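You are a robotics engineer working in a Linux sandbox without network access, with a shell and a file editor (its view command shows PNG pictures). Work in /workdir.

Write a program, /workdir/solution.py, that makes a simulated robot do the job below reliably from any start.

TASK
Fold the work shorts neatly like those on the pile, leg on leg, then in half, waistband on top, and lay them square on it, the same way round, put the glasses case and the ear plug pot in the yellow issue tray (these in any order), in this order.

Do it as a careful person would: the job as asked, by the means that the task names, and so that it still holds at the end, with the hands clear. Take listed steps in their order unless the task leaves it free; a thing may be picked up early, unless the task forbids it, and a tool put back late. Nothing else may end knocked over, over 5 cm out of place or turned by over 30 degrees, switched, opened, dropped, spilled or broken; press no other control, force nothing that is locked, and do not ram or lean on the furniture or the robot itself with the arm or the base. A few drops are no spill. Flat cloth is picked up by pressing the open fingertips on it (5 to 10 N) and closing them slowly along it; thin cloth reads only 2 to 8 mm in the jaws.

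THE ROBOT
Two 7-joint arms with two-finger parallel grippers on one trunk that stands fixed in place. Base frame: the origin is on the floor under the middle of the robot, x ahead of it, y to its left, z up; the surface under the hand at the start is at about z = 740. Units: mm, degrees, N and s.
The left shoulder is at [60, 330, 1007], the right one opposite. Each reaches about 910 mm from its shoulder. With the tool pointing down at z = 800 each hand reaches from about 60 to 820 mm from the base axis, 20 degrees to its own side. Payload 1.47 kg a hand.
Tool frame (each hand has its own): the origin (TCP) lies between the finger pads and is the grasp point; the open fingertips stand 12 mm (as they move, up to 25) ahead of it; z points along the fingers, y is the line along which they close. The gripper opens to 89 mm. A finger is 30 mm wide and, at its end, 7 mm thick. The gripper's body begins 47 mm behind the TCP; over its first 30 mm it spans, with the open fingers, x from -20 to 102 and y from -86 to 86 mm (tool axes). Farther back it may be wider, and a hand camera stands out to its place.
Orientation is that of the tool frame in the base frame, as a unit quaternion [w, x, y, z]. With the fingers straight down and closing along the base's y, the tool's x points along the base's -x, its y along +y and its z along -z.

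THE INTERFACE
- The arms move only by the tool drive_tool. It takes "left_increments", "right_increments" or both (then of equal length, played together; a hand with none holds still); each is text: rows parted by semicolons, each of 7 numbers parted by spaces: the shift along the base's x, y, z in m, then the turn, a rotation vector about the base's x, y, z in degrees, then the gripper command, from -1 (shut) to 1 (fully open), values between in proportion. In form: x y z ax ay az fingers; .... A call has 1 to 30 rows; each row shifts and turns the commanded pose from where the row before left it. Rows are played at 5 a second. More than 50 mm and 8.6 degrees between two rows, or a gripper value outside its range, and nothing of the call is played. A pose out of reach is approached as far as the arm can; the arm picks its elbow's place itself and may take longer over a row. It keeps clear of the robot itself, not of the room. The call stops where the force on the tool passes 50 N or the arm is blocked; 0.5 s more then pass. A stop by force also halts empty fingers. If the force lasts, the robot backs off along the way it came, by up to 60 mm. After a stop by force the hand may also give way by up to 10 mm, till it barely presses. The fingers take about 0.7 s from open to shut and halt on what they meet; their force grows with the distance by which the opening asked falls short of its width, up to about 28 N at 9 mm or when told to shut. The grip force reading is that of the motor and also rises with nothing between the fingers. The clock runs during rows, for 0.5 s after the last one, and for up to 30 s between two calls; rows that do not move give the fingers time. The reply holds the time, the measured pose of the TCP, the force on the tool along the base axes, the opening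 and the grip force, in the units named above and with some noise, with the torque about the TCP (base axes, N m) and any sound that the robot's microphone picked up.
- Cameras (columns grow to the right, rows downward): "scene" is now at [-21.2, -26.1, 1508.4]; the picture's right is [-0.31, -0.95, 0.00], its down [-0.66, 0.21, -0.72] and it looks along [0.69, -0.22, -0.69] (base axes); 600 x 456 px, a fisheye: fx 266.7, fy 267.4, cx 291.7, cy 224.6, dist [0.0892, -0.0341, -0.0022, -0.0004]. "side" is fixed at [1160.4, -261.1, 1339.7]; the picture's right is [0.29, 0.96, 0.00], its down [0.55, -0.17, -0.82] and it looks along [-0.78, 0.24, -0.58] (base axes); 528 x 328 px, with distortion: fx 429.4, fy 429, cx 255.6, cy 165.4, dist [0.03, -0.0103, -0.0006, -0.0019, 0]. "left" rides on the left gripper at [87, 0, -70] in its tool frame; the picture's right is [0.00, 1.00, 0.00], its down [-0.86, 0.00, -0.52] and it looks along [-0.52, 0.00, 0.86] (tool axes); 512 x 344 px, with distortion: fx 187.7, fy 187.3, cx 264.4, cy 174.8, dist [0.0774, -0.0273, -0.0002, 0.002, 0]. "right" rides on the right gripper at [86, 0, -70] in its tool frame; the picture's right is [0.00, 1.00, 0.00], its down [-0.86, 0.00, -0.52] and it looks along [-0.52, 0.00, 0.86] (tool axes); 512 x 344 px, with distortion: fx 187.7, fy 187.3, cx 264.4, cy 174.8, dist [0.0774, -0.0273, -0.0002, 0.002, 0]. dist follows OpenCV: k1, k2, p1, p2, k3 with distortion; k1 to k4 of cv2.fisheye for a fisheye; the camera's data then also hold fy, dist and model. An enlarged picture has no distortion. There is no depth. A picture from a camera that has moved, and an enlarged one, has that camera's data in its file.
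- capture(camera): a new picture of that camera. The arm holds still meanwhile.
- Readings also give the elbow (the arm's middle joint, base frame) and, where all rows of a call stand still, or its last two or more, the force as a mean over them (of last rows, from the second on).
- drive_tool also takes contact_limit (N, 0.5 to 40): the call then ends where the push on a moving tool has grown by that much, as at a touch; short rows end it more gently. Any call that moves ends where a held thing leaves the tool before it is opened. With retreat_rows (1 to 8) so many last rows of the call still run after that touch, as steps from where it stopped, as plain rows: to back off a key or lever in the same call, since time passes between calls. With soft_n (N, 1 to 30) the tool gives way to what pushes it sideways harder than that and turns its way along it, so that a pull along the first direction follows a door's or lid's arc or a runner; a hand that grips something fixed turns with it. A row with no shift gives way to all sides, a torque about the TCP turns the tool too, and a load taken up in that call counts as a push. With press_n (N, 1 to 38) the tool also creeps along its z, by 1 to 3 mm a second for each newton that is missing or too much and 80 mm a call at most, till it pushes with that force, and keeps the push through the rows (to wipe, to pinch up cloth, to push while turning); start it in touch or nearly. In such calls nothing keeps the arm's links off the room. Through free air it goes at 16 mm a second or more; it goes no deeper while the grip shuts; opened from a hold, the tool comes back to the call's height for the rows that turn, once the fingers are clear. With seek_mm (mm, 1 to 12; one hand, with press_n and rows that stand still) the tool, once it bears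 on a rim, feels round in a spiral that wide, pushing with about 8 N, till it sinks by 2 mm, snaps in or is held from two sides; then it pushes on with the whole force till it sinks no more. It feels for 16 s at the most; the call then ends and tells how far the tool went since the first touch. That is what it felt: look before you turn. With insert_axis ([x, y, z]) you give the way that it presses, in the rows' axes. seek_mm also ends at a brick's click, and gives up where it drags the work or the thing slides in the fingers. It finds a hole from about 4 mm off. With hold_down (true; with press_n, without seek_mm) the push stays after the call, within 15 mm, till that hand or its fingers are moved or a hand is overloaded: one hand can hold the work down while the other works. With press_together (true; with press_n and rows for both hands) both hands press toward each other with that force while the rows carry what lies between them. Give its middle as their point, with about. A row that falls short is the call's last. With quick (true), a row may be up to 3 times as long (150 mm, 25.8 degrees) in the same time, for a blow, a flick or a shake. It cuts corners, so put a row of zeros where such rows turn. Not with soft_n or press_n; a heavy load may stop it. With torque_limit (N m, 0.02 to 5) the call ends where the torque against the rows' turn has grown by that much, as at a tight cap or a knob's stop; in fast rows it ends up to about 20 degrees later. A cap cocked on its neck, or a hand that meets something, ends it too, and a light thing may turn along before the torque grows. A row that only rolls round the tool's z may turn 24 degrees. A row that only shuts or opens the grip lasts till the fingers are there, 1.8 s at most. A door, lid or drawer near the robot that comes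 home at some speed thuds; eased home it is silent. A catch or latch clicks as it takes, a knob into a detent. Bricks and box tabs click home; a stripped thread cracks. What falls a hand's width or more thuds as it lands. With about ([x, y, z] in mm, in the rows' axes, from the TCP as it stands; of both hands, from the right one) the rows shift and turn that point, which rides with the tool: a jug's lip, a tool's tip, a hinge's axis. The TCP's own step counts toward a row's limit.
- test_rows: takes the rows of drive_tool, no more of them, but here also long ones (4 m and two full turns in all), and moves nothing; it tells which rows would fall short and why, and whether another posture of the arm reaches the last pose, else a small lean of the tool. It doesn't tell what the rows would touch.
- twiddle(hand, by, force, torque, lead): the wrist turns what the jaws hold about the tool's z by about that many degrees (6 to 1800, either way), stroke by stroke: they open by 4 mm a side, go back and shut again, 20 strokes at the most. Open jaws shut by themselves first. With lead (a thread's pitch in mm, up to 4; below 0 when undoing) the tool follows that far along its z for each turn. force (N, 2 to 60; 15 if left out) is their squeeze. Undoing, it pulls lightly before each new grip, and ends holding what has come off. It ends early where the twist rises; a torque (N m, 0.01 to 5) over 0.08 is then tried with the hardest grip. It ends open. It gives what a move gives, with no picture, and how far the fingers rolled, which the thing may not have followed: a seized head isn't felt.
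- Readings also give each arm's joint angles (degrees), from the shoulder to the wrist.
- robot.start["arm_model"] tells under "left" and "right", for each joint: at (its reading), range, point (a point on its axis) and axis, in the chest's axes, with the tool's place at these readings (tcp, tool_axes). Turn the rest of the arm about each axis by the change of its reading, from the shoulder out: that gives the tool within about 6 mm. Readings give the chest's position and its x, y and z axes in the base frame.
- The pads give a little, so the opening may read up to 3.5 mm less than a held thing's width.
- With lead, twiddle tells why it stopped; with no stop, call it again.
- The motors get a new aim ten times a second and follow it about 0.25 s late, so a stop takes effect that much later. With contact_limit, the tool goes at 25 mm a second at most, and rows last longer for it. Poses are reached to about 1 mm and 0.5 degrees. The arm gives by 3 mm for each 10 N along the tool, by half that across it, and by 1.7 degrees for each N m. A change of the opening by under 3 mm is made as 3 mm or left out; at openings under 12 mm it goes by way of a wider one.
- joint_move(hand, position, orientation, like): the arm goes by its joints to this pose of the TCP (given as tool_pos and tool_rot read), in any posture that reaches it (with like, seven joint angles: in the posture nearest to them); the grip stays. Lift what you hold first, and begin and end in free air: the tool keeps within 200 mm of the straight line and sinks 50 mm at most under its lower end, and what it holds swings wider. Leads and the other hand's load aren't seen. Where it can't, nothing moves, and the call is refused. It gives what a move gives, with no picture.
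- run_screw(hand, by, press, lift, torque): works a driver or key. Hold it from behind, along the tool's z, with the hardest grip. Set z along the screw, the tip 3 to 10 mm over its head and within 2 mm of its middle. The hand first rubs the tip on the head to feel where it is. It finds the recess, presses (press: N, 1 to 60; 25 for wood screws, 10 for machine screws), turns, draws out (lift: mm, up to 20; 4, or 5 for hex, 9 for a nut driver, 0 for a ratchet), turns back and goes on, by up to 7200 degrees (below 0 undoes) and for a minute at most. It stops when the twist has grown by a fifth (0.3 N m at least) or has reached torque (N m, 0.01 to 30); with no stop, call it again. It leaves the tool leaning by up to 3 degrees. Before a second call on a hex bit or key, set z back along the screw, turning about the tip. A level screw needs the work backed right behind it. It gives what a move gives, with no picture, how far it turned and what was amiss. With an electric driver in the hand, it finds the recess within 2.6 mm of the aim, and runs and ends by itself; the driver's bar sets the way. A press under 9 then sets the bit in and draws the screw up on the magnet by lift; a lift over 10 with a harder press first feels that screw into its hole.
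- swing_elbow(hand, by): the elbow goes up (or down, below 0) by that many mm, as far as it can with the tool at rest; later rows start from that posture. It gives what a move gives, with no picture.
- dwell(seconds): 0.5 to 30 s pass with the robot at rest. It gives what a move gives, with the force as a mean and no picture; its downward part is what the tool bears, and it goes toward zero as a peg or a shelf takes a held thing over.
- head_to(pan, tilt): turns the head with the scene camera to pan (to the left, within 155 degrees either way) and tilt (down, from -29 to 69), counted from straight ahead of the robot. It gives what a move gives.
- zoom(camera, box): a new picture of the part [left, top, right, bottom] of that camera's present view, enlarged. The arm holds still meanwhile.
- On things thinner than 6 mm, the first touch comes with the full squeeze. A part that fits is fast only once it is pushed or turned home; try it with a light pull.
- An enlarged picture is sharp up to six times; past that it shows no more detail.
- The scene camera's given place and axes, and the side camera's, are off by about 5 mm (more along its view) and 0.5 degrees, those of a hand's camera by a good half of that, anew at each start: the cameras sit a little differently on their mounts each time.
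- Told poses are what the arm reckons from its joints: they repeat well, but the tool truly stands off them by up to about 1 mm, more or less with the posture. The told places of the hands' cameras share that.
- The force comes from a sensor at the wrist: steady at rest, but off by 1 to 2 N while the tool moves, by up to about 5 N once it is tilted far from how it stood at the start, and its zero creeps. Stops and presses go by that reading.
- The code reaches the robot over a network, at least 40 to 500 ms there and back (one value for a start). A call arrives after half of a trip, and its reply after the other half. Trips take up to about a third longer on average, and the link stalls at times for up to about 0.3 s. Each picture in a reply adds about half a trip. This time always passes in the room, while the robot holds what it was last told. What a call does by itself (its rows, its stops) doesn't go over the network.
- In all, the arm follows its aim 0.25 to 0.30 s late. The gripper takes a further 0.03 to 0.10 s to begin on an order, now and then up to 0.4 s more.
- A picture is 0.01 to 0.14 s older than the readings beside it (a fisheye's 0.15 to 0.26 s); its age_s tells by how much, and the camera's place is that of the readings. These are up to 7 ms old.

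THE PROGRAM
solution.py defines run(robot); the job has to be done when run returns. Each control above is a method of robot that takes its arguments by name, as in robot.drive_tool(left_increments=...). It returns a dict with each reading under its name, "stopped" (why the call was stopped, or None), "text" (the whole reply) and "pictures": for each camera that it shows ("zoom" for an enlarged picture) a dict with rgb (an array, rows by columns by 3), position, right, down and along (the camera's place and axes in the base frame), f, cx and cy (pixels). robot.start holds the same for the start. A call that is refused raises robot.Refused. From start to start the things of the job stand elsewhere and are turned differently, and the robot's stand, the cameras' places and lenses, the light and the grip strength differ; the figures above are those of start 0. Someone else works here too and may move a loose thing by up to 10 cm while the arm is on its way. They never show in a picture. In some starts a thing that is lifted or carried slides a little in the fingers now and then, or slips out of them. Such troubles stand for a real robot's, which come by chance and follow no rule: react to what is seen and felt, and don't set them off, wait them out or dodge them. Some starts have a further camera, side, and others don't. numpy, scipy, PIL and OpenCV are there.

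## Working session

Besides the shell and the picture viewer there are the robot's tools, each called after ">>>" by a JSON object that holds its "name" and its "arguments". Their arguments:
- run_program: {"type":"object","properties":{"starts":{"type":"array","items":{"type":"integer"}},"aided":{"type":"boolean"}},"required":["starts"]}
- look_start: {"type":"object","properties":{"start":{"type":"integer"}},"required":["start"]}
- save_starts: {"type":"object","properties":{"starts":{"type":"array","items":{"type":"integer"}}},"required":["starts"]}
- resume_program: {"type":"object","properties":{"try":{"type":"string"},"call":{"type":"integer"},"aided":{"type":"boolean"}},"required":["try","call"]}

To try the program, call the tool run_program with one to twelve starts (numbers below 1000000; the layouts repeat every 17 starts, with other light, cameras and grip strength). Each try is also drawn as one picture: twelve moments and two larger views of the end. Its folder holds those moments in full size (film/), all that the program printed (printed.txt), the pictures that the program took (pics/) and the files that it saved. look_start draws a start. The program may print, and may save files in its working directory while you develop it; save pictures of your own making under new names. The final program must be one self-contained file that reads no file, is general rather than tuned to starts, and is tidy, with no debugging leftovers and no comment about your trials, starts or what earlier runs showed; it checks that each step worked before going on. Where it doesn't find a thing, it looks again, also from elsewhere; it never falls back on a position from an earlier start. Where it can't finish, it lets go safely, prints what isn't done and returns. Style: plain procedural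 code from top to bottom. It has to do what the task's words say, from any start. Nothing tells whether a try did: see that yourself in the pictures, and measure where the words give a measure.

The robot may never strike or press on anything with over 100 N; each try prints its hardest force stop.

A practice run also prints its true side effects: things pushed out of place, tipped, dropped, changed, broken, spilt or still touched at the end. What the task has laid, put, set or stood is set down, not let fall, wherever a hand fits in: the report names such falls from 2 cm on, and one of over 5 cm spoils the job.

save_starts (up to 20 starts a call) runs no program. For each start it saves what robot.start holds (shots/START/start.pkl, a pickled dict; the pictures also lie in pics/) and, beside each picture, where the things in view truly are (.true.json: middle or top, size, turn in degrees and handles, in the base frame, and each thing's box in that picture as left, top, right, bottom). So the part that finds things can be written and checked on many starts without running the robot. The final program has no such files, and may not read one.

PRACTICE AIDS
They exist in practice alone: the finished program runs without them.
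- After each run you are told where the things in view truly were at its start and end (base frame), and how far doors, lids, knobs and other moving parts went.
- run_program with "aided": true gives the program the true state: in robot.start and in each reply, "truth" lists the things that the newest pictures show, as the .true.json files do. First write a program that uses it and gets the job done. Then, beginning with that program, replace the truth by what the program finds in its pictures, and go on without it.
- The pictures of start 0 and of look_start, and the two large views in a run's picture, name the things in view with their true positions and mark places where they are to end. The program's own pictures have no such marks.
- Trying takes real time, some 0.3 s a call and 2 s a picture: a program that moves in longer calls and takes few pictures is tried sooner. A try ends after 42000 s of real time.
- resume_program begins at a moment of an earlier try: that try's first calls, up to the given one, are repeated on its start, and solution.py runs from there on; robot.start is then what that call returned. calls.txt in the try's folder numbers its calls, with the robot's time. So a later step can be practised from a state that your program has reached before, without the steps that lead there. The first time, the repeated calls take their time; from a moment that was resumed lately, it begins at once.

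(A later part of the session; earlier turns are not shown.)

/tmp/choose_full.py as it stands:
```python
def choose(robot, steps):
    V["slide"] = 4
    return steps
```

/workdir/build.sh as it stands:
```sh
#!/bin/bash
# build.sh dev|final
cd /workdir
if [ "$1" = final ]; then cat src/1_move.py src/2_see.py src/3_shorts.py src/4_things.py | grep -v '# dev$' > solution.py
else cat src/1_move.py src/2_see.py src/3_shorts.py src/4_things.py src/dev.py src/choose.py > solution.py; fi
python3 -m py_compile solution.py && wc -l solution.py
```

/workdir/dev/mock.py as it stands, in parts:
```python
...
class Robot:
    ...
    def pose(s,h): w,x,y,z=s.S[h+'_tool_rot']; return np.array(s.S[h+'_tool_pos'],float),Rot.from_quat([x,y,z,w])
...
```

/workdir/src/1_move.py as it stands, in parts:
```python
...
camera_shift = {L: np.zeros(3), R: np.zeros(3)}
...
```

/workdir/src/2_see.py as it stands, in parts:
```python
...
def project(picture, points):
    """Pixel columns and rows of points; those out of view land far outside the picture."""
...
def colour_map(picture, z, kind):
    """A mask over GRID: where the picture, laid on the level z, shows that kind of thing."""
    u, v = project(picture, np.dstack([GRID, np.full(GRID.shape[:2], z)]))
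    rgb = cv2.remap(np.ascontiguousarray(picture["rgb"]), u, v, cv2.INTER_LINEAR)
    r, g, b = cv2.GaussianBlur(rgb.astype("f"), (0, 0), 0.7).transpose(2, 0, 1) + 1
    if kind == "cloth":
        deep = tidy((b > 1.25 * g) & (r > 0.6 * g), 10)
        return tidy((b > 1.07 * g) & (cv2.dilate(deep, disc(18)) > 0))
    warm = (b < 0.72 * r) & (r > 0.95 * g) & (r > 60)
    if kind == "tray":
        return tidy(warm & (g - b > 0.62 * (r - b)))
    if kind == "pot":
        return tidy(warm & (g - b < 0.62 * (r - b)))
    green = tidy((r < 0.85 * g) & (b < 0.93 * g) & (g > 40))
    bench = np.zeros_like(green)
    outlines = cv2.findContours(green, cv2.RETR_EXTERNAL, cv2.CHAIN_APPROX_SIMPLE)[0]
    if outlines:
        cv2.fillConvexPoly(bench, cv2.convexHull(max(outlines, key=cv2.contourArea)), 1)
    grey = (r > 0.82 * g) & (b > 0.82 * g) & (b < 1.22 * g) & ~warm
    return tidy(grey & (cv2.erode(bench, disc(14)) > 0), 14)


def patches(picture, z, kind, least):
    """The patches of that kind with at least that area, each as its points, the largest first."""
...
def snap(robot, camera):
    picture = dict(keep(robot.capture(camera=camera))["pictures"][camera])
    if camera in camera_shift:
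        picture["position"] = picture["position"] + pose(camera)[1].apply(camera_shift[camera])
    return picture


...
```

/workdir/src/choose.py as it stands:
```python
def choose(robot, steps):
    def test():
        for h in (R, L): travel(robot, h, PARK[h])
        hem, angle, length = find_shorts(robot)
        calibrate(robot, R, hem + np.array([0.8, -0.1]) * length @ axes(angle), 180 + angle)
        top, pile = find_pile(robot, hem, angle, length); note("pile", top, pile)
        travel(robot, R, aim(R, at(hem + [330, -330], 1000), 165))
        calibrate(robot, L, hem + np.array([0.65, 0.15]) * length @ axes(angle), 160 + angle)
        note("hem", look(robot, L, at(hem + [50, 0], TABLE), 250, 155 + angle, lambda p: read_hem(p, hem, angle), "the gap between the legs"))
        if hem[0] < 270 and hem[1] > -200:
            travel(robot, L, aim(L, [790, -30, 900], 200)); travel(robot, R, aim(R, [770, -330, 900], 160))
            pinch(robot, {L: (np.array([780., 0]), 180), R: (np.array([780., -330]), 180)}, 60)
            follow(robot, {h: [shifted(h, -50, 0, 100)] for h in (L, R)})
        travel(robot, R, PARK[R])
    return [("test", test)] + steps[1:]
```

View /workdir/pics/a.png

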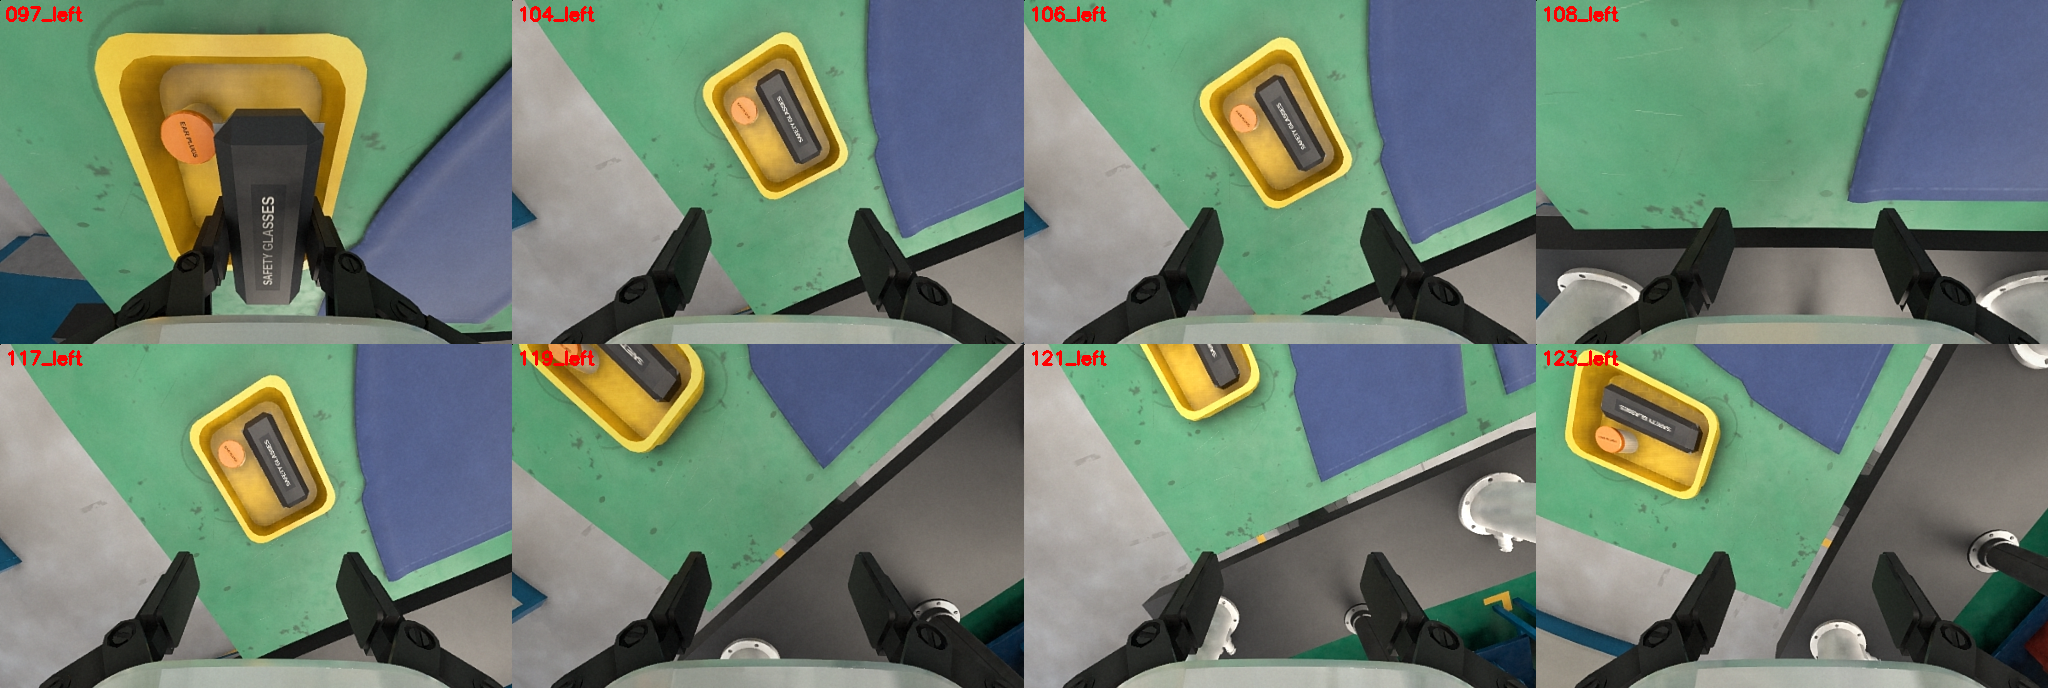

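```bash
cd /workdir; python3 - <<'E'
p='src/2_see.py'; s=open(p).read()
s=s.replace('''    grey = (r > 0.82 * g) & (b > 0.82 * g) & (b < 1.22 * g) & ~warm
''','''    grey = (r > 0.82 * g) & (b > 0.82 * g) & (b < 1.22 * g) & ~warm
    if "fingertips" in picture:
        columns, rows = picture["fingertips"]
        grey &= (v < rows.min()) | ((u > columns[0]) & (u < columns[1]))
''')
s=s.replace('''        picture["position"] = picture["position"] + pose(camera)[1].apply(camera_shift[camera])
''','''        tcp, turn = pose(camera)
        picture["position"] = picture["position"] + turn.apply(camera_shift[camera])
        picture["fingertips"] = project(picture, tcp + turn.apply([[20, -40, 12], [20, 40, 12]]))
''')
open(p,'w').write(s)
E
cp /tmp/choose_full.py src/choose.py; ./build.sh dev; timeout 500 python3 dev/mock.py 2>&1 | tail -5; grep '^#' /tmp/mock/log.txt | cut -c1-160
```

```text
812 solution.py
Done: the shorts lie folded on the pile, and the pot and the case are in the tray.
# shorts [ 404.5 -357. ] -0.2 479.8
# camera right None
# pile 773.5 ([ 757.  -741.3] -8.9 253.5 277.2)
# camera left None
# hem [ 399.7 -354.8]
# waist [ 880.  -354.9] -0.0
# piece [838. -76.] 0.0 474.0 306.0 121560
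# packet [756. -72.] 0.0 262.0 286.0 hitch [ 520. -318.]
# goal [ 490.4 -946.4] -8.9
# final [-18.6  28.8] 8.9 (271.1 290.0)
# slide 20,-0
# turn 8
# found pot ([388.  11.] 34.0 32.0 0.0) tray ([687.  65.] 172.0 128.0 0.0)
# again ([398.   2.] 30.0 30.0 -90.0)
# found pot ([729.  97.] 36.0 36.0 -90.0) tray ([690.  65.] 174.0 128.0 0.0)
# found case ([475.1 130.6] 130.7 45.3 56.3) tray ([687.  65.] 172.0 128.0 0.0)
# again ([481.8 140.2] 122.9 42.5 56.3)
# found case ([687.  45.] 128.0 40.0 0.0) tray ([690.  65.] 174.0 128.0 0.0)
```

>>> {"name": "run_program", "arguments": {"starts": [1,12,6,8], "aided": true}}

```text
start 1: the program ran to its end; ended at 328 s after 172 calls; force stops 0; side effects: none; picture: runs/014_start1/film.png
truly, at the start (base frame, mm): blue work shorts middle [488.0, -155.0, 743.0], its own corners (two of the hem, then the upper outer ends) [[250.0, 162.0, 747.0], [250.0, -472.0, 746.0], [729.0, -353.0, 747.0], [729.0, 39.0, 751.0]], the middle of its top edge [730.0, -155.0, 742.0], 100% lying open; glasses case middle [344.0, 396.0, 756.0], turned 7.0 degrees; yellow issue tray top [540.0, 265.0, 744.0], turned 0.0 degrees; ear plug pot middle [352.0, 194.0, 756.0], turned 43.0 degrees; issue tray middle [540.0, 265.0, 760.0], turned 0.0 degrees
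truly, at the end (base frame, mm): blue work shorts middle [440.0, -618.0, 782.0], its own corners (two of the hem, then the upper outer ends) [[573.0, -763.0, 770.0], [556.0, -753.0, 772.0], [575.0, -675.0, 790.0], [583.0, -655.0, 778.0]], the middle of its top edge [564.0, -486.0, 799.0], 30% lying open; glasses case middle [543.0, 245.0, 760.0], turned 90.0 degrees; yellow issue tray top [540.0, 265.0, 744.0], turned 0.0 degrees; ear plug pot middle [584.0, 299.0, 760.0], turned -22.0 degrees; issue tray middle [540.0, 265.0, 760.0], turned 0.0 degrees; folded work shorts middle [460.0, -652.0, 764.0], turned -86.0 degrees; folded work shorts middle [443.0, -664.0, 748.0], turned -88.0 degrees
Done: the shorts lie folded on the pile, and the pot and the case are in the tray.

start 12: the program ran to its end; ended at 296 s after 174 calls; force stops 0; side effects: none; picture: runs/014_start12/film.png
truly, at the start (base frame, mm): blue work shorts middle [638.0, -355.0, 743.0], its own corners (two of the hem, then the upper outer ends) [[400.0, -38.0, 747.0], [400.0, -672.0, 746.0], [879.0, -553.0, 747.0], [879.0, -161.0, 751.0]], the middle of its top edge [880.0, -355.0, 742.0], 100% lying open; glasses case middle [476.0, 131.0, 756.0], turned -34.0 degrees; yellow issue tray top [690.0, 65.0, 744.0], turned 0.0 degrees; ear plug pot middle [389.0, 11.0, 756.0], turned 172.0 degrees; issue tray middle [690.0, 65.0, 760.0], turned 0.0 degrees
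truly, at the end (base frame, mm): blue work shorts middle [604.0, -838.0, 781.0], its own corners (two of the hem, then the upper outer ends) [[674.0, -1010.0, 775.0], [670.0, -1006.0, 771.0], [715.0, -933.0, 789.0], [733.0, -919.0, 778.0]], the middle of its top edge [764.0, -751.0, 797.0], 29% lying open; glasses case middle [690.0, 46.0, 760.0], turned -90.0 degrees; yellow issue tray top [690.0, 65.0, 744.0], turned 0.0 degrees; ear plug pot middle [733.0, 97.0, 760.0], turned 125.0 degrees; issue tray middle [690.0, 65.0, 760.0], turned 0.0 degrees
Done: the shorts lie folded on the pile, and the pot and the case are in the tray.

start 6: the program ran to its end; ended at 47 s after 32 calls; force stops 0; side effects: none; picture: runs/014_start6/film.png
truly, at the start (base frame, mm): blue work shorts middle [488.0, -355.0, 743.0], its own corners (two of the hem, then the upper outer ends) [[250.0, -38.0, 747.0], [250.0, -672.0, 746.0], [729.0, -553.0, 747.0], [729.0, -161.0, 751.0]], the middle of its top edge [730.0, -355.0, 742.0], 100% lying open; glasses case middle [314.0, 134.0, 756.0], turned -126.0 degrees; yellow issue tray top [540.0, 65.0, 744.0], turned 0.0 degrees; ear plug pot middle [331.0, 26.0, 756.0], turned -150.0 degrees; issue tray middle [540.0, 65.0, 760.0], turned 0.0 degrees
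truly, at the end (base frame, mm): blue work shorts middle [488.0, -355.0, 743.0], its own corners (two of the hem, then the upper outer ends) [[250.0, -38.0, 747.0], [250.0, -672.0, 746.0], [729.0, -553.0, 747.0], [729.0, -161.0, 751.0]], the middle of its top edge [730.0, -355.0, 742.0], 100% lying open; glasses case middle [314.0, 134.0, 756.0], turned -126.0 degrees; yellow issue tray top [540.0, 65.0, 744.0], turned 0.0 degrees; ear plug pot middle [331.0, 26.0, 756.0], turned -150.0 degrees; folded work shorts middle [504.0, -871.0, 764.0], turned -96.0 degrees; folded work shorts middle [485.0, -876.0, 748.0], turned -98.0 degrees
Stopped: an arm doesn't get where it has to go. Not done: the shorts, folded and laid on the pile; the ear plug pot in the tray; the glasses case in the tray.

start 8: the program ran to its end; ended at 110 s after 50 calls; force stops 0; side effects: none; picture: runs/014_start8/film.png
truly, at the start (base frame, mm): blue work shorts middle [538.0, -205.0, 743.0], its own corners (two of the hem, then the upper outer ends) [[300.0, 112.0, 747.0], [300.0, -522.0, 746.0], [779.0, -403.0, 747.0], [779.0, -11.0, 751.0]], the middle of its top edge [780.0, -205.0, 742.0], 100% lying open; glasses case middle [366.0, 337.0, 756.0], turned -1.0 degrees; yellow issue tray top [590.0, 215.0, 744.0], turned 0.0 degrees; ear plug pot middle [409.0, 211.0, 756.0], turned 97.0 degrees
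truly, at the end (base frame, mm): blue work shorts middle [532.0, -160.0, 746.0], its own corners (two of the hem, then the upper outer ends) [[254.0, -270.0, 745.0], [378.0, -425.0, 742.0], [798.0, -188.0, 744.0], [740.0, -192.0, 743.0]], the middle of its top edge [747.0, -4.0, 755.0], 63% lying open; glasses case middle [366.0, 337.0, 756.0], turned -1.0 degrees; yellow issue tray top [590.0, 215.0, 744.0], turned 0.0 degrees; ear plug pot middle [409.0, 211.0, 756.0], turned 97.0 degrees; issue tray middle [590.0, 215.0, 760.0], turned 0.0 degrees
Stopped: the legs don't lie on each other. Not done: the shorts, folded and laid on the pile; the ear plug pot in the tray; the glasses case in the tray.
```

```bash
cd /workdir; for s in 1 12; do echo == $s; grep '^#' runs/014_start$s/log.txt | cut -c1-160 | head -14; done; echo == 6; tail -22 runs/014_start6/log.txt | grep -v own | cut -c1-240;  echo == 8; tail -42 runs/014_start8/log.txt | cut -c1-240
```

```text
== 1
# shorts [ 252.3 -160.8] 0.1 465.7
# camera right [-2.8  1.4  8.5]
# pile 770.8 ([ 581.1 -489.9] 4.3 264.8 293.4)
# camera left [-1.9  1.4  1.8]
# hem [ 252.2 -155.1]
# waist [ 722.  -153.3] 0.0
# piece [746.2 -15.2] -4.7 470.1 286.6 120272
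# packet [740.   11.9] 1.9 252.8 286.1 hitch [ 521. -231.]
# goal [ 366.5 -744. ] 4.3
# final [-8.4 18.1] 2.9 (266.9 301.9)
# slide 20,-0
# turn 8
# found pot ([354. 194.] 38.0 38.0 -90.0) tray ([542. 265.] 202.0 152.0 0.0)
# again ([355. 193.] 40.0 36.0 0.0)
== 12
# shorts [ 409.6 -360.2] -0.3 472.3
# camera right [-2.  -0.7  2.4]
# pile 770.3 ([ 764.8 -733.6] -9.1 264.0 293.3)
# camera left [ 0.   1.3 -0.7]
# hem [ 402.5 -355.7]
# waist [ 874. -355.] -0.0
# piece [837.4 -83.5] -3.2 470.6 277.4 117524
# packet [739.2 -64.4] 1.8 251.8 277.6 hitch [ 520.9 -301.2]
# goal [ 499.  -927.7] -9.1
# final [ 0.4 -5.5] -1.5 (257.4 286.0)
# slide 20,-0
# turn 8
# found pot ([390.  10.] 38.0 38.0 -90.0) tray ([692.  63.] 202.0 152.0 0.0)
# again ([391.   8.] 40.2 37.4 -45.0)
== 6
 14   26.3 look/follow  | R [443,-837,1056] ln16 F[0,0,0] g88.3 j[-81,23,33,77,-4,70,-31]
 15    0.0 look/snap right
# pile 770.8 ([ 649.8 -735. ] -6.0 265.5 294.2)
 16   28.9 fold_shorts/travel  | R [573,-677,1000] ln0 F[0,0,0] g88.3 j[-34,30,-1,66,0,84,-19]
 17   32.7 calibrate/travel  | L [494,-260,856] ln16 F[0,0,0] g88.8 j[57,47,-2,66,-10,54,41]
 18   34.3 calibrate/set_fingers  | L [492,-261,854] ln16 F[0,1,0] g88.8 j[58,47,-2,66,-10,54,41]
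 19    0.0 calibrate/snap left
# camera left [ 1.9 -1.4 -2.4]
 20   36.2 look/follow  | L [301,-309,871] ln15 F[0,0,0] g88.8 j[73,37,0,80,-15,53,56]
 21   37.0 look/follow  | L [301,-308,870] ln15 F[0,0,0] g88.8 j[73,37,0,80,-15,53,56]
 22   37.8 look/follow  | L [301,-308,870] ln15 F[0,1,0] g88.8 j[73,37,0,80,-15,53,56]
 23   38.6 look/follow  | L [301,-308,870] ln15 F[0,0,0] g88.8 j[73,37,0,80,-15,53,56]
 24    0.0 look/snap left
# hem [ 250.9 -355.4]
 25   39.5 pinch/follow  | L [301,-308,870] ln15 F[0,0,0] g88.8 j[73,37,0,80,-15,53,56]
 26   40.3 pinch/follow  | L [301,-308,870] ln15 F[0,0,0] g88.8 j[73,37,0,80,-15,53,56]
 27   41.1 pinch/follow  | L [301,-308,870] ln15 F[0,0,0] g88.8 j[73,37,0,80,-15,53,56]
 28   41.9 pinch/follow  | L [301,-308,870] ln15 F[0,0,0] g88.8 j[73,37,0,80,-15,53,56]
 29   42.9 let_go/set_fingers  | L [301,-308,870] ln15 F[0,0,0] g88.8 j[73,37,0,80,-15,53,56]
 30   43.9 let_go/follow  | L [302,-309,920] ln15 F[0,0,0] g88.8 j[73,35,1,76,-14,60,55]
 31   45.7 let_go/set_fingers  | R [573,-676,1000] ln0 F[0,0,0] g88.3 j[-34,30,-1,66,0,84,-19]
 32   46.5 let_go/follow  | R [573,-676,1000] ln0 F[0,0,0] g88.3 j[-34,30,-1,66,0,84,-19]
== 8
      own [[300,112,745],[300,-522,745],[780,-404,746],[779,-10,750]] neck [780,-205,742] c [538,-205,742] top 758
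 24   42.6 pinch/set_fingers  | L [329,-204,730] ln0 F[0,0,3] g88.8 j[60,40,4,96,-4,44,66]
      own [[300,112,745],[300,-523,745],[780,-404,746],[779,-10,750]] neck [780,-205,742] c [538,-205,742] top 757
 25   51.9 pinch/set_fingers  | L [330,-204,742] ln0 F[-1,2,7] g0.0 j[60,39,4,96,-4,45,66]
      own [[275,64,744],[282,-487,744],[769,-404,745],[764,-10,750]] neck [778,-205,742] c [530,-208,743] top 759
 26   53.0 fold_shorts/take_middle_line  | L [328,-202,749] ln0 F[0,0,0] g0.0 j[60,38,4,96,-4,46,66] STOP stopped in row 1 (left hand): the held thing left the tool; the commanded pose is now the measured one
 27   54.2 pinch/follow  | L [328,-203,756] ln0 F[0,0,0] g60.0 j[60,37,4,96,-4,46,66]
 28   56.3 pinch/touch  | L [328,-204,739] ln0 F[0,0,2] g60.5 j[60,39,4,96,-4,45,66]
 29   57.3 pinch/set_fingers  | L [328,-204,739] ln0 F[-1,0,4] g60.5 j[60,39,4,96,-4,44,66]
 30   60.5 pinch/set_fingers  | L [331,-203,744] ln0 F[1,2,9] g6.7 j[60,39,4,96,-4,45,66]
      own [[262,33,746],[275,-471,743],[765,-404,745],[755,-10,750]] neck [777,-205,742] c [527,-211,743] top 770
 31   62.2 take_middle_line/follow  | L [328,-198,764] ln30 F[0,0,0] g4.3 j[29,32,33,125,16,3,38]
      own [[258,29,743],[275,-471,743],[765,-404,745],[752,-10,750]] neck [776,-205,742] c [525,-212,744] top 786
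 32   64.9 look/follow  | R [679,-203,904] ln15 F[0,0,0] g88.8 j[4,22,9,100,-10,43,19]
      own [[258,29,743],[275,-471,743],[765,-404,745],[752,-10,750]] neck [776,-205,742] c [525,-212,744] top 785
 33    0.0 look/snap right
# waist [ 774.  -203.6] 1.3
 34   67.4 pinch/follow  | R [747,-204,759] ln0 F[0,0,0] g44.9 j[6,60,8,55,-8,65,12]
 35   69.4 pinch/touch  | R [749,-204,743] ln0 F[0,0,1] g44.9 j[6,62,8,55,-8,63,12]
      own [[258,29,743],[275,-471,743],[765,-404,745],[752,-10,750]] neck [777,-205,742] c [525,-212,744] top 785
 36   70.5 pinch/set_fingers  | R [749,-204,742] ln0 F[-1,0,4] g44.9 j[6,62,8,55,-8,63,12]
 37   78.1 pinch/set_fingers  | R [750,-204,743] ln0 F[0,0,6] g7.7 j[6,62,8,55,-8,63,12]
      own [[265,31,743],[286,-476,742],[773,-385,745],[757,-25,750]] neck [777,-202,758] c [529,-213,744] top 785
 38   82.7 both/follow  | L [301,-358,1023] ln50 F[1,0,-2] g4.3 j[26,36,48,85,21,38,22] | R [680,-536,973] ln0 F[-1,1,-1] g5.3 j[-19,40,0,54,0,85,6]
      own [[219,-357,792],[310,-478,742],[707,-586,802],[679,-516,797]] neck [707,-545,987] c [491,-449,866] top 1038
 39    0.0 lay_leg_on_leg/peek side
      own [[223,-345,791],[310,-478,742],[728,-553,802],[686,-497,801]] neck [706,-545,986] c [494,-443,866] top 1038
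 40   90.0 both/follow  | L [369,-71,784] ln29 F[0,0,0] g4.3 j[-1,20,50,138,39,9,5] | R [789,-88,777] ln24 F[-1,0,0] g5.3 j[27,66,-6,48,-20,55,38]
      own [[302,-294,746],[403,-452,743],[851,-251,743],[794,-249,742]] neck [811,-81,798] c [586,-205,750] top 804
 41   92.3 both/follow  | L [300,-32,757] ln30 F[0,0,0] g4.3 j[-18,26,72,152,50,-6,-3] | R [720,-32,756] ln23 F[0,1,0] g5.3 j[34,65,-6,50,-20,64,41]
      own [[254,-270,744],[378,-425,742],[797,-187,745],[740,-191,743]] neck [743,-22,774] c [531,-161,747] top 776
 42   96.7 lay_leg_on_leg/follow  | L [301,38,956] ln30 F[0,0,-1] g28.3 j[-116,38,156,155,12,40,34] | R [600,-31,956] ln23 F[0,0,0] g28.1 j[40,28,-2,80,-24,73,45]
      own [[254,-270,745],[378,-425,742],[798,-188,744],[740,-192,743]] neck [747,-4,755] c [532,-160,746] top 772
 43  100.0 take_cross_line/travel  | L [470,250,1001] ln0 F[0,0,-1] g28.3 j[-34,-16,40,119,10,73,52]
 44  102.8 take_cross_line/travel  | R [492,-99,1055] ln15 F[0,0,0] g28.1 j[105,38,-96,92,22,89,80]
 45  104.5 look/follow  | R [492,-99,1055] ln16 F[0,0,0] g88.8 j[105,38,-96,92,22,89,80]
 46    0.0 look/snap right
# piece [758.   -6.3] 5.7 505.7 362.3 148812
 47  106.8 let_go/set_fingers  | L [470,250,1000] ln0 F[-1,0,0] g52.8 j[-34,-16,40,119,10,73,52]
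 48  107.8 let_go/follow  | L [470,250,1000] ln0 F[-1,0,0] g52.8 j[-34,-16,40,119,10,73,52]
 49  109.1 let_go/set_fingers  | R [492,-99,1055] ln16 F[0,0,0] g88.8 j[105,38,-96,92,22,89,80]
 50  110.1 let_go/follow  | R [492,-99,1055] ln16 F[0,0,0] g88.8 j[105,38,-96,92,22,89,80]
```

View /workdir/runs/014_start1/film.png

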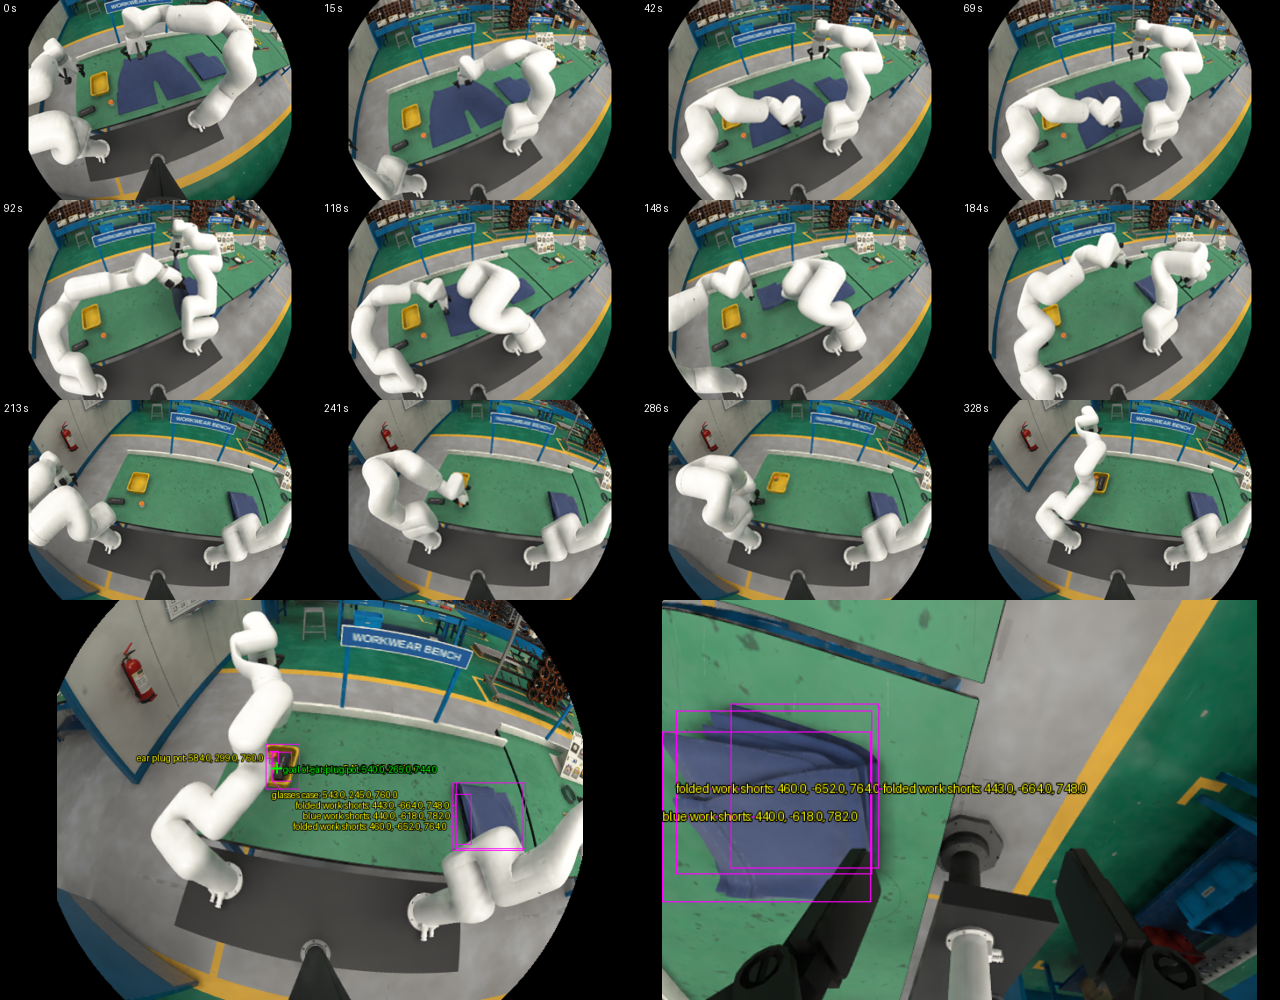

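```bash
cd /workdir; cat dev/m.py; for s in 1 12 8; do ls runs/014_start$s/pics/*.png | xargs -n1 basename | sed 's/.png//' | tr '\n' ' '; echo; done; sed -n '/lay_leg_on_leg\/peek/,/slide 20/p' runs/014_start1/log.txt | cut -c1-220 | sed 's/ j\[[^]]*\]//g'
```

```text
import sys,glob,cv2,numpy as np
# usage: m.py cols width run:name,name run:name ...
cols=int(sys.argv[1]);W=int(sys.argv[2]);H=int(W*0.68);ims=[]
for a in sys.argv[3:]:
    run,names=a.split(':')
    r,s=run.split('_')
    for n in names.split(','):
        for f in [f for f in sorted(glob.glob(f"/workdir/runs/{r}_start{s}/pics/*{n}*.png")) if "/000_" not in f]:
            im=cv2.imread(f);k=min(W/im.shape[1],H/im.shape[0]);im=cv2.resize(im,None,fx=k,fy=k,interpolation=cv2.INTER_AREA)
            c=np.zeros((H,W,3),'uint8');c[:im.shape[0],:im.shape[1]]=im[:H,:W]
            cv2.putText(c,run+' '+f.split('/')[-1][:-4],(3,16),0,.5,(0,255,255),1);ims.append(c)
while len(ims)%cols: ims.append(ims[0]*0)
cv2.imwrite('/workdir/pics/a.png',np.vstack([np.hstack(ims[i:i+cols]) for i in range(0,len(ims),cols)]))
000_left 000_right 000_scene 000_side 005_scene 008_right 012_right 019_right 024_left 026_left 042_right 050_side 061_right 070_left 071_right 073_left 074_right 077_side 078_left 079_right 085_left 086_side 095_left 099_left 103_left 106_left 109_left 114_right 123_right 128_scene 130_left 133_scene 135_left 138_scene 140_left 142_left 148_left 155_left 157_left 160_scene 162_left 165_scene 167_left 169_left 175_left 185_left 190_left 192_left 198_left 200_left 202_left 
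000_left 000_right 000_scene 000_side 005_scene 008_right 012_right 018_right 024_left 026_left 046_right 054_side 064_right 073_left 074_right 077_left 078_right 081_side 082_left 083_right 089_left 090_side 102_left 110_left 117_left 123_left 130_left 135_right 144_right 149_scene 151_left 154_scene 156_left 159_scene 161_left 163_left 169_left 176_left 178_left 181_scene 183_left 186_scene 188_left 190_left 196_left 202_left 204_left 
000_left 000_right 000_scene 000_side 005_scene 008_right 012_right 018_right 023_left 026_left 042_right 050_side 060_right 
 39    0.0 lay_leg_on_leg/peek side
      own [[222,-320,797],[213,-346,804],[660,-539,794],[676,-509,798]] neck [706,-546,985] c [467,-435,907] top 1049
 40   98.5 both/follow  | L [369,-71,784] ln30 F[2,-2,-1] g4.0 | R [788,-89,779] ln25 F[-2,1,1] g5.2
      own [[296,-282,742],[297,-298,745],[789,-263,758],[788,-249,745]] neck [811,-85,801] c [561,-163,754] top 819
 41  101.0 both/follow  | L [301,-31,756] ln30 F[2,-2,-1] g4.0 | R [719,-32,756] ln22 F[0,1,1] g5.2
      own [[242,-258,741],[243,-269,747],[732,-206,760],[732,-195,746]] neck [744,-24,773] c [498,-120,747] top 791
 42  105.0 lay_leg_on_leg/follow  | L [300,38,956] ln30 F[1,-1,-1] g28.1 | R [598,-32,955] ln23 F[0,1,0] g28.1
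      own [[242,-258,741],[243,-269,747],[732,-206,759],[732,-195,746]] neck [749,-10,755] c [499,-118,745] top 766
 43  108.3 take_cross_line/travel  | L [470,250,1001] ln0 F[0,0,0] g28.1
 44  111.2 take_cross_line/travel  | R [491,-100,1055] ln15 F[0,0,0] g28.1
 45  112.8 look/follow  | R [491,-100,1055] ln16 F[0,1,0] g88.7
 46    0.0 look/snap right
# piece [746.2 -15.2] -4.7 470.1 286.6 120272
 47  115.7 take_cross_line/follow  | L [491,-20,900] ln0 F[0,0,0] g88.7 | R [474,-229,900] ln0 F[1,0,0] g88.7
 48  117.7 pinch/follow  | L [492,-19,752] ln0 F[0,0,0] g79.6 | R [474,-230,751] ln0 F[0,0,0] g79.9
      own [[242,-258,741],[243,-269,747],[732,-206,759],[732,-195,746]] neck [749,-10,755] c [499,-118,745] top 764
 49  119.6 pinch/touch  | L [493,-20,736] ln0 F[-1,0,2] g79.9
      own [[242,-258,741],[243,-269,747],[732,-206,759],[732,-195,746]] neck [749,-10,756] c [499,-118,745] top 764
 50  121.6 pinch/touch  | R [475,-230,736] ln0 F[0,0,2] g79.9
      own [[242,-258,741],[243,-269,747],[732,-206,759],[732,-195,746]] neck [749,-10,755] c [499,-118,745] top 764
 51  122.6 pinch/set_fingers  | L [493,-20,735] ln0 F[-1,1,4] g79.9 | R [475,-230,735] ln0 F[0,0,5] g80.5
      own [[242,-258,741],[243,-269,747],[732,-206,760],[732,-195,746]] neck [749,-10,756] c [499,-118,745] top 764
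 52  128.2 pinch/set_fingers  | L [495,-22,745] ln0 F[1,-1,9] g12.8 | R [476,-230,744] ln0 F[0,1,9] g12.1
      own [[274,-265,742],[279,-275,748],[703,-203,760],[705,-191,746]] neck [719,-7,758] c [498,-120,747] top 779
 53    0.0 take_cross_line/peek left
 54    0.0 take_cross_line/peek right
 55  131.3 both/follow  | L [493,-20,804] ln0 F[0,0,-1] g10.1 | R [475,-230,806] ln0 F[0,1,-1] g11.5
      own [[291,-270,742],[299,-280,747],[680,-199,759],[681,-188,746]] neck [697,-3,755] c [494,-119,763] top 835
 56    0.0 lay_in_half/peek left
 57    0.0 lay_in_half/peek right
 58  136.4 both/follow  | L [791,-21,996] ln31 F[0,-2,-2] g10.1 | R [790,-229,994] ln15 F[0,2,-1] g11.5
      own [[808,-281,788],[776,-284,800],[846,-171,784],[814,-165,770]] neck [859,5,788] c [796,-117,902] top 1025
 59    0.0 lay_in_half/peek side
      own [[781,-283,787],[753,-286,803],[825,-173,779],[792,-167,769]] neck [839,1,781] c [787,-118,901] top 1024
 60    0.0 lay_in_half/peek left
      own [[806,-283,788],[774,-285,801],[843,-173,783],[811,-167,770]] neck [857,2,786] c [795,-118,901] top 1024
 61    0.0 lay_in_half/peek right
      own [[793,-283,787],[761,-286,802],[835,-173,781],[802,-167,769]] neck [849,2,783] c [791,-118,901] top 1024
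 62  143.4 both/follow  | L [521,-21,760] ln20 F[0,0,0] g10.1 | R [521,-231,761] ln20 F[0,2,0] g10.8
      own [[723,-278,744],[683,-289,741],[746,-180,762],[746,-168,746]] neck [744,13,762] c [608,-118,751] top 789
 63  147.9 lay_in_half/follow  | L [501,39,958] ln20 F[0,0,-1] g34.0
      own [[723,-278,743],[683,-289,741],[746,-181,762],[746,-168,745]] neck [745,13,759] c [607,-118,750] top 789
 64  151.8 tow_onto_pile/travel  | L [593,-83,1005] ln16 F[0,0,-1] g34.0
 65  153.4 look/follow  | L [593,-82,1005] ln15 F[0,-1,0] g88.7
 66    0.0 look/snap left
# packet [740.   11.9] 1.9 252.8 286.1 hitch [ 521. -231.]
 67    0.0 tow_onto_pile/peek side
# goal [ 366.5 -744. ] 4.3
 68  155.9 tow_onto_pile/follow  | R [560,-253,764] ln19 F[0,2,0] g10.8
      own [[756,-267,742],[718,-285,741],[764,-168,760],[761,-156,745]] neck [731,23,760] c [617,-129,751] top 793
 69  157.6 tow_onto_pile/follow  | R [601,-266,765] ln19 F[-1,1,0] g10.8
      own [[794,-245,742],[760,-270,741],[783,-146,760],[778,-135,745]] neck [715,35,759] c [631,-135,751] top 793
 70  159.3 tow_onto_pile/follow  | R [589,-332,766] ln20 F[0,2,-1] g10.8
      own [[790,-285,744],[759,-311,741],[770,-189,761],[764,-177,745]] neck [685,-15,761] c [617,-192,751] top 794
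 71  161.0 tow_onto_pile/follow  | R [573,-401,788] ln19 F[0,2,-1] g10.8
      own [[770,-356,743],[741,-380,741],[749,-259,760],[743,-247,745]] neck [659,-87,760] c [596,-265,755] top 816
 72  162.6 tow_onto_pile/follow  | R [553,-469,803] ln20 F[0,1,-1] g10.8
      own [[747,-430,743],[720,-451,741],[726,-332,760],[720,-321,745]] neck [636,-161,760] c [574,-338,757] top 831
 73  165.6 tow_onto_pile/follow  | L [518,-314,1045] ln32 F[0,-1,-1] g88.7
      own [[747,-430,743],[720,-451,741],[726,-332,760],[720,-321,745]] neck [636,-161,760] c [574,-338,757] top 832
 74    0.0 tow_onto_pile/peek left
 75  167.7 tow_onto_pile/follow  | R [528,-536,804] ln20 F[0,2,-1] g10.8
      own [[723,-496,743],[699,-511,741],[706,-398,761],[699,-387,745]] neck [617,-226,761] c [553,-402,759] top 832
 76  169.4 tow_onto_pile/follow  | R [498,-597,802] ln19 F[0,2,0] g10.8
      own [[694,-565,742],[670,-569,741],[686,-472,760],[679,-461,745]] neck [611,-294,762] c [534,-462,764] top 830
 77  171.2 tow_onto_pile/follow  | L [516,-314,1045] ln33 F[1,-1,-1] g88.7
      own [[694,-565,742],[670,-569,741],[686,-472,760],[679,-461,745]] neck [611,-294,761] c [534,-462,764] top 830
 78    0.0 tow_onto_pile/peek left
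 79  173.3 tow_onto_pile/follow  | R [461,-652,795] ln19 F[0,3,-1] g10.8
      own [[660,-634,742],[638,-632,741],[657,-546,755],[647,-532,743]] neck [608,-362,759] c [513,-518,772] top 823
 80  174.4 tow_onto_pile/follow  | L [517,-315,1044] ln33 F[1,-1,-1] g88.7
      own [[660,-634,742],[638,-632,741],[657,-546,755],[647,-532,743]] neck [608,-362,760] c [513,-518,772] top 823
 81    0.0 tow_onto_pile/peek left
 82  176.5 tow_onto_pile/follow  | R [416,-695,791] ln20 F[1,2,0] g10.8
      own [[621,-701,762],[604,-693,765],[628,-611,774],[622,-595,761]] neck [598,-424,752] c [485,-566,778] top 819
 83  177.5 tow_onto_pile/follow  | L [518,-314,1045] ln32 F[0,-1,-1] g88.7
      own [[621,-701,762],[604,-693,765],[628,-612,775],[622,-595,761]] neck [598,-424,752] c [485,-566,778] top 819
 84    0.0 tow_onto_pile/peek left
 85  179.7 tow_onto_pile/follow  | R [366,-744,791] ln20 F[0,1,0] g10.8
      own [[573,-763,770],[556,-753,772],[585,-674,787],[584,-657,777]] neck [568,-482,796] c [443,-618,783] top 819
 86  180.7 tow_onto_pile/follow  | L [517,-315,1045] ln32 F[0,-1,-1] g88.7
 87    0.0 tow_onto_pile/peek left
 88  184.4 tow_onto_pile/follow  | R [307,-749,880] ln20 F[-1,1,1] g34.0
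      own [[573,-763,770],[556,-753,772],[585,-673,787],[584,-657,776]] neck [567,-483,797] c [443,-618,782] top 813
 89  187.5 tow_onto_pile/travel  | L [470,199,1050] ln0 F[0,0,0] g88.7
 90  190.1 look/follow  | R [409,-627,1056] ln16 F[1,1,0] g88.4
 91    0.0 look/snap right
# final [-8.4 18.1] 2.9 (266.9 301.9)
 92  192.8 slide_test/follow  | R [430,-627,805] ln0 F[0,0,0] g88.4
 93  195.6 slide_test/touch  | R [430,-626,771] ln0 F[-1,1,2] g88.7
      own [[573,-763,769],[556,-753,772],[585,-674,786],[584,-657,776]] neck [567,-483,797] c [443,-618,782] top 814
 94  196.7 slide_test/set_fingers  | R [430,-626,770] ln0 F[0,1,2] g88.7
      own [[573,-763,769],[556,-753,772],[585,-674,786],[584,-657,776]] neck [567,-483,797] c [443,-618,782] top 813
# slide 20,-0
```

```bash
cd /workdir; python3 dev/m.py 4 500 014_1:012_right,061_right,073_left,074_right,077_side,085_left,086_side,109_left,114_right,123_right 014_8:050_side,060_right 014_12:064_right,089_left,135_right,144_right
```

```text
(no output)
```

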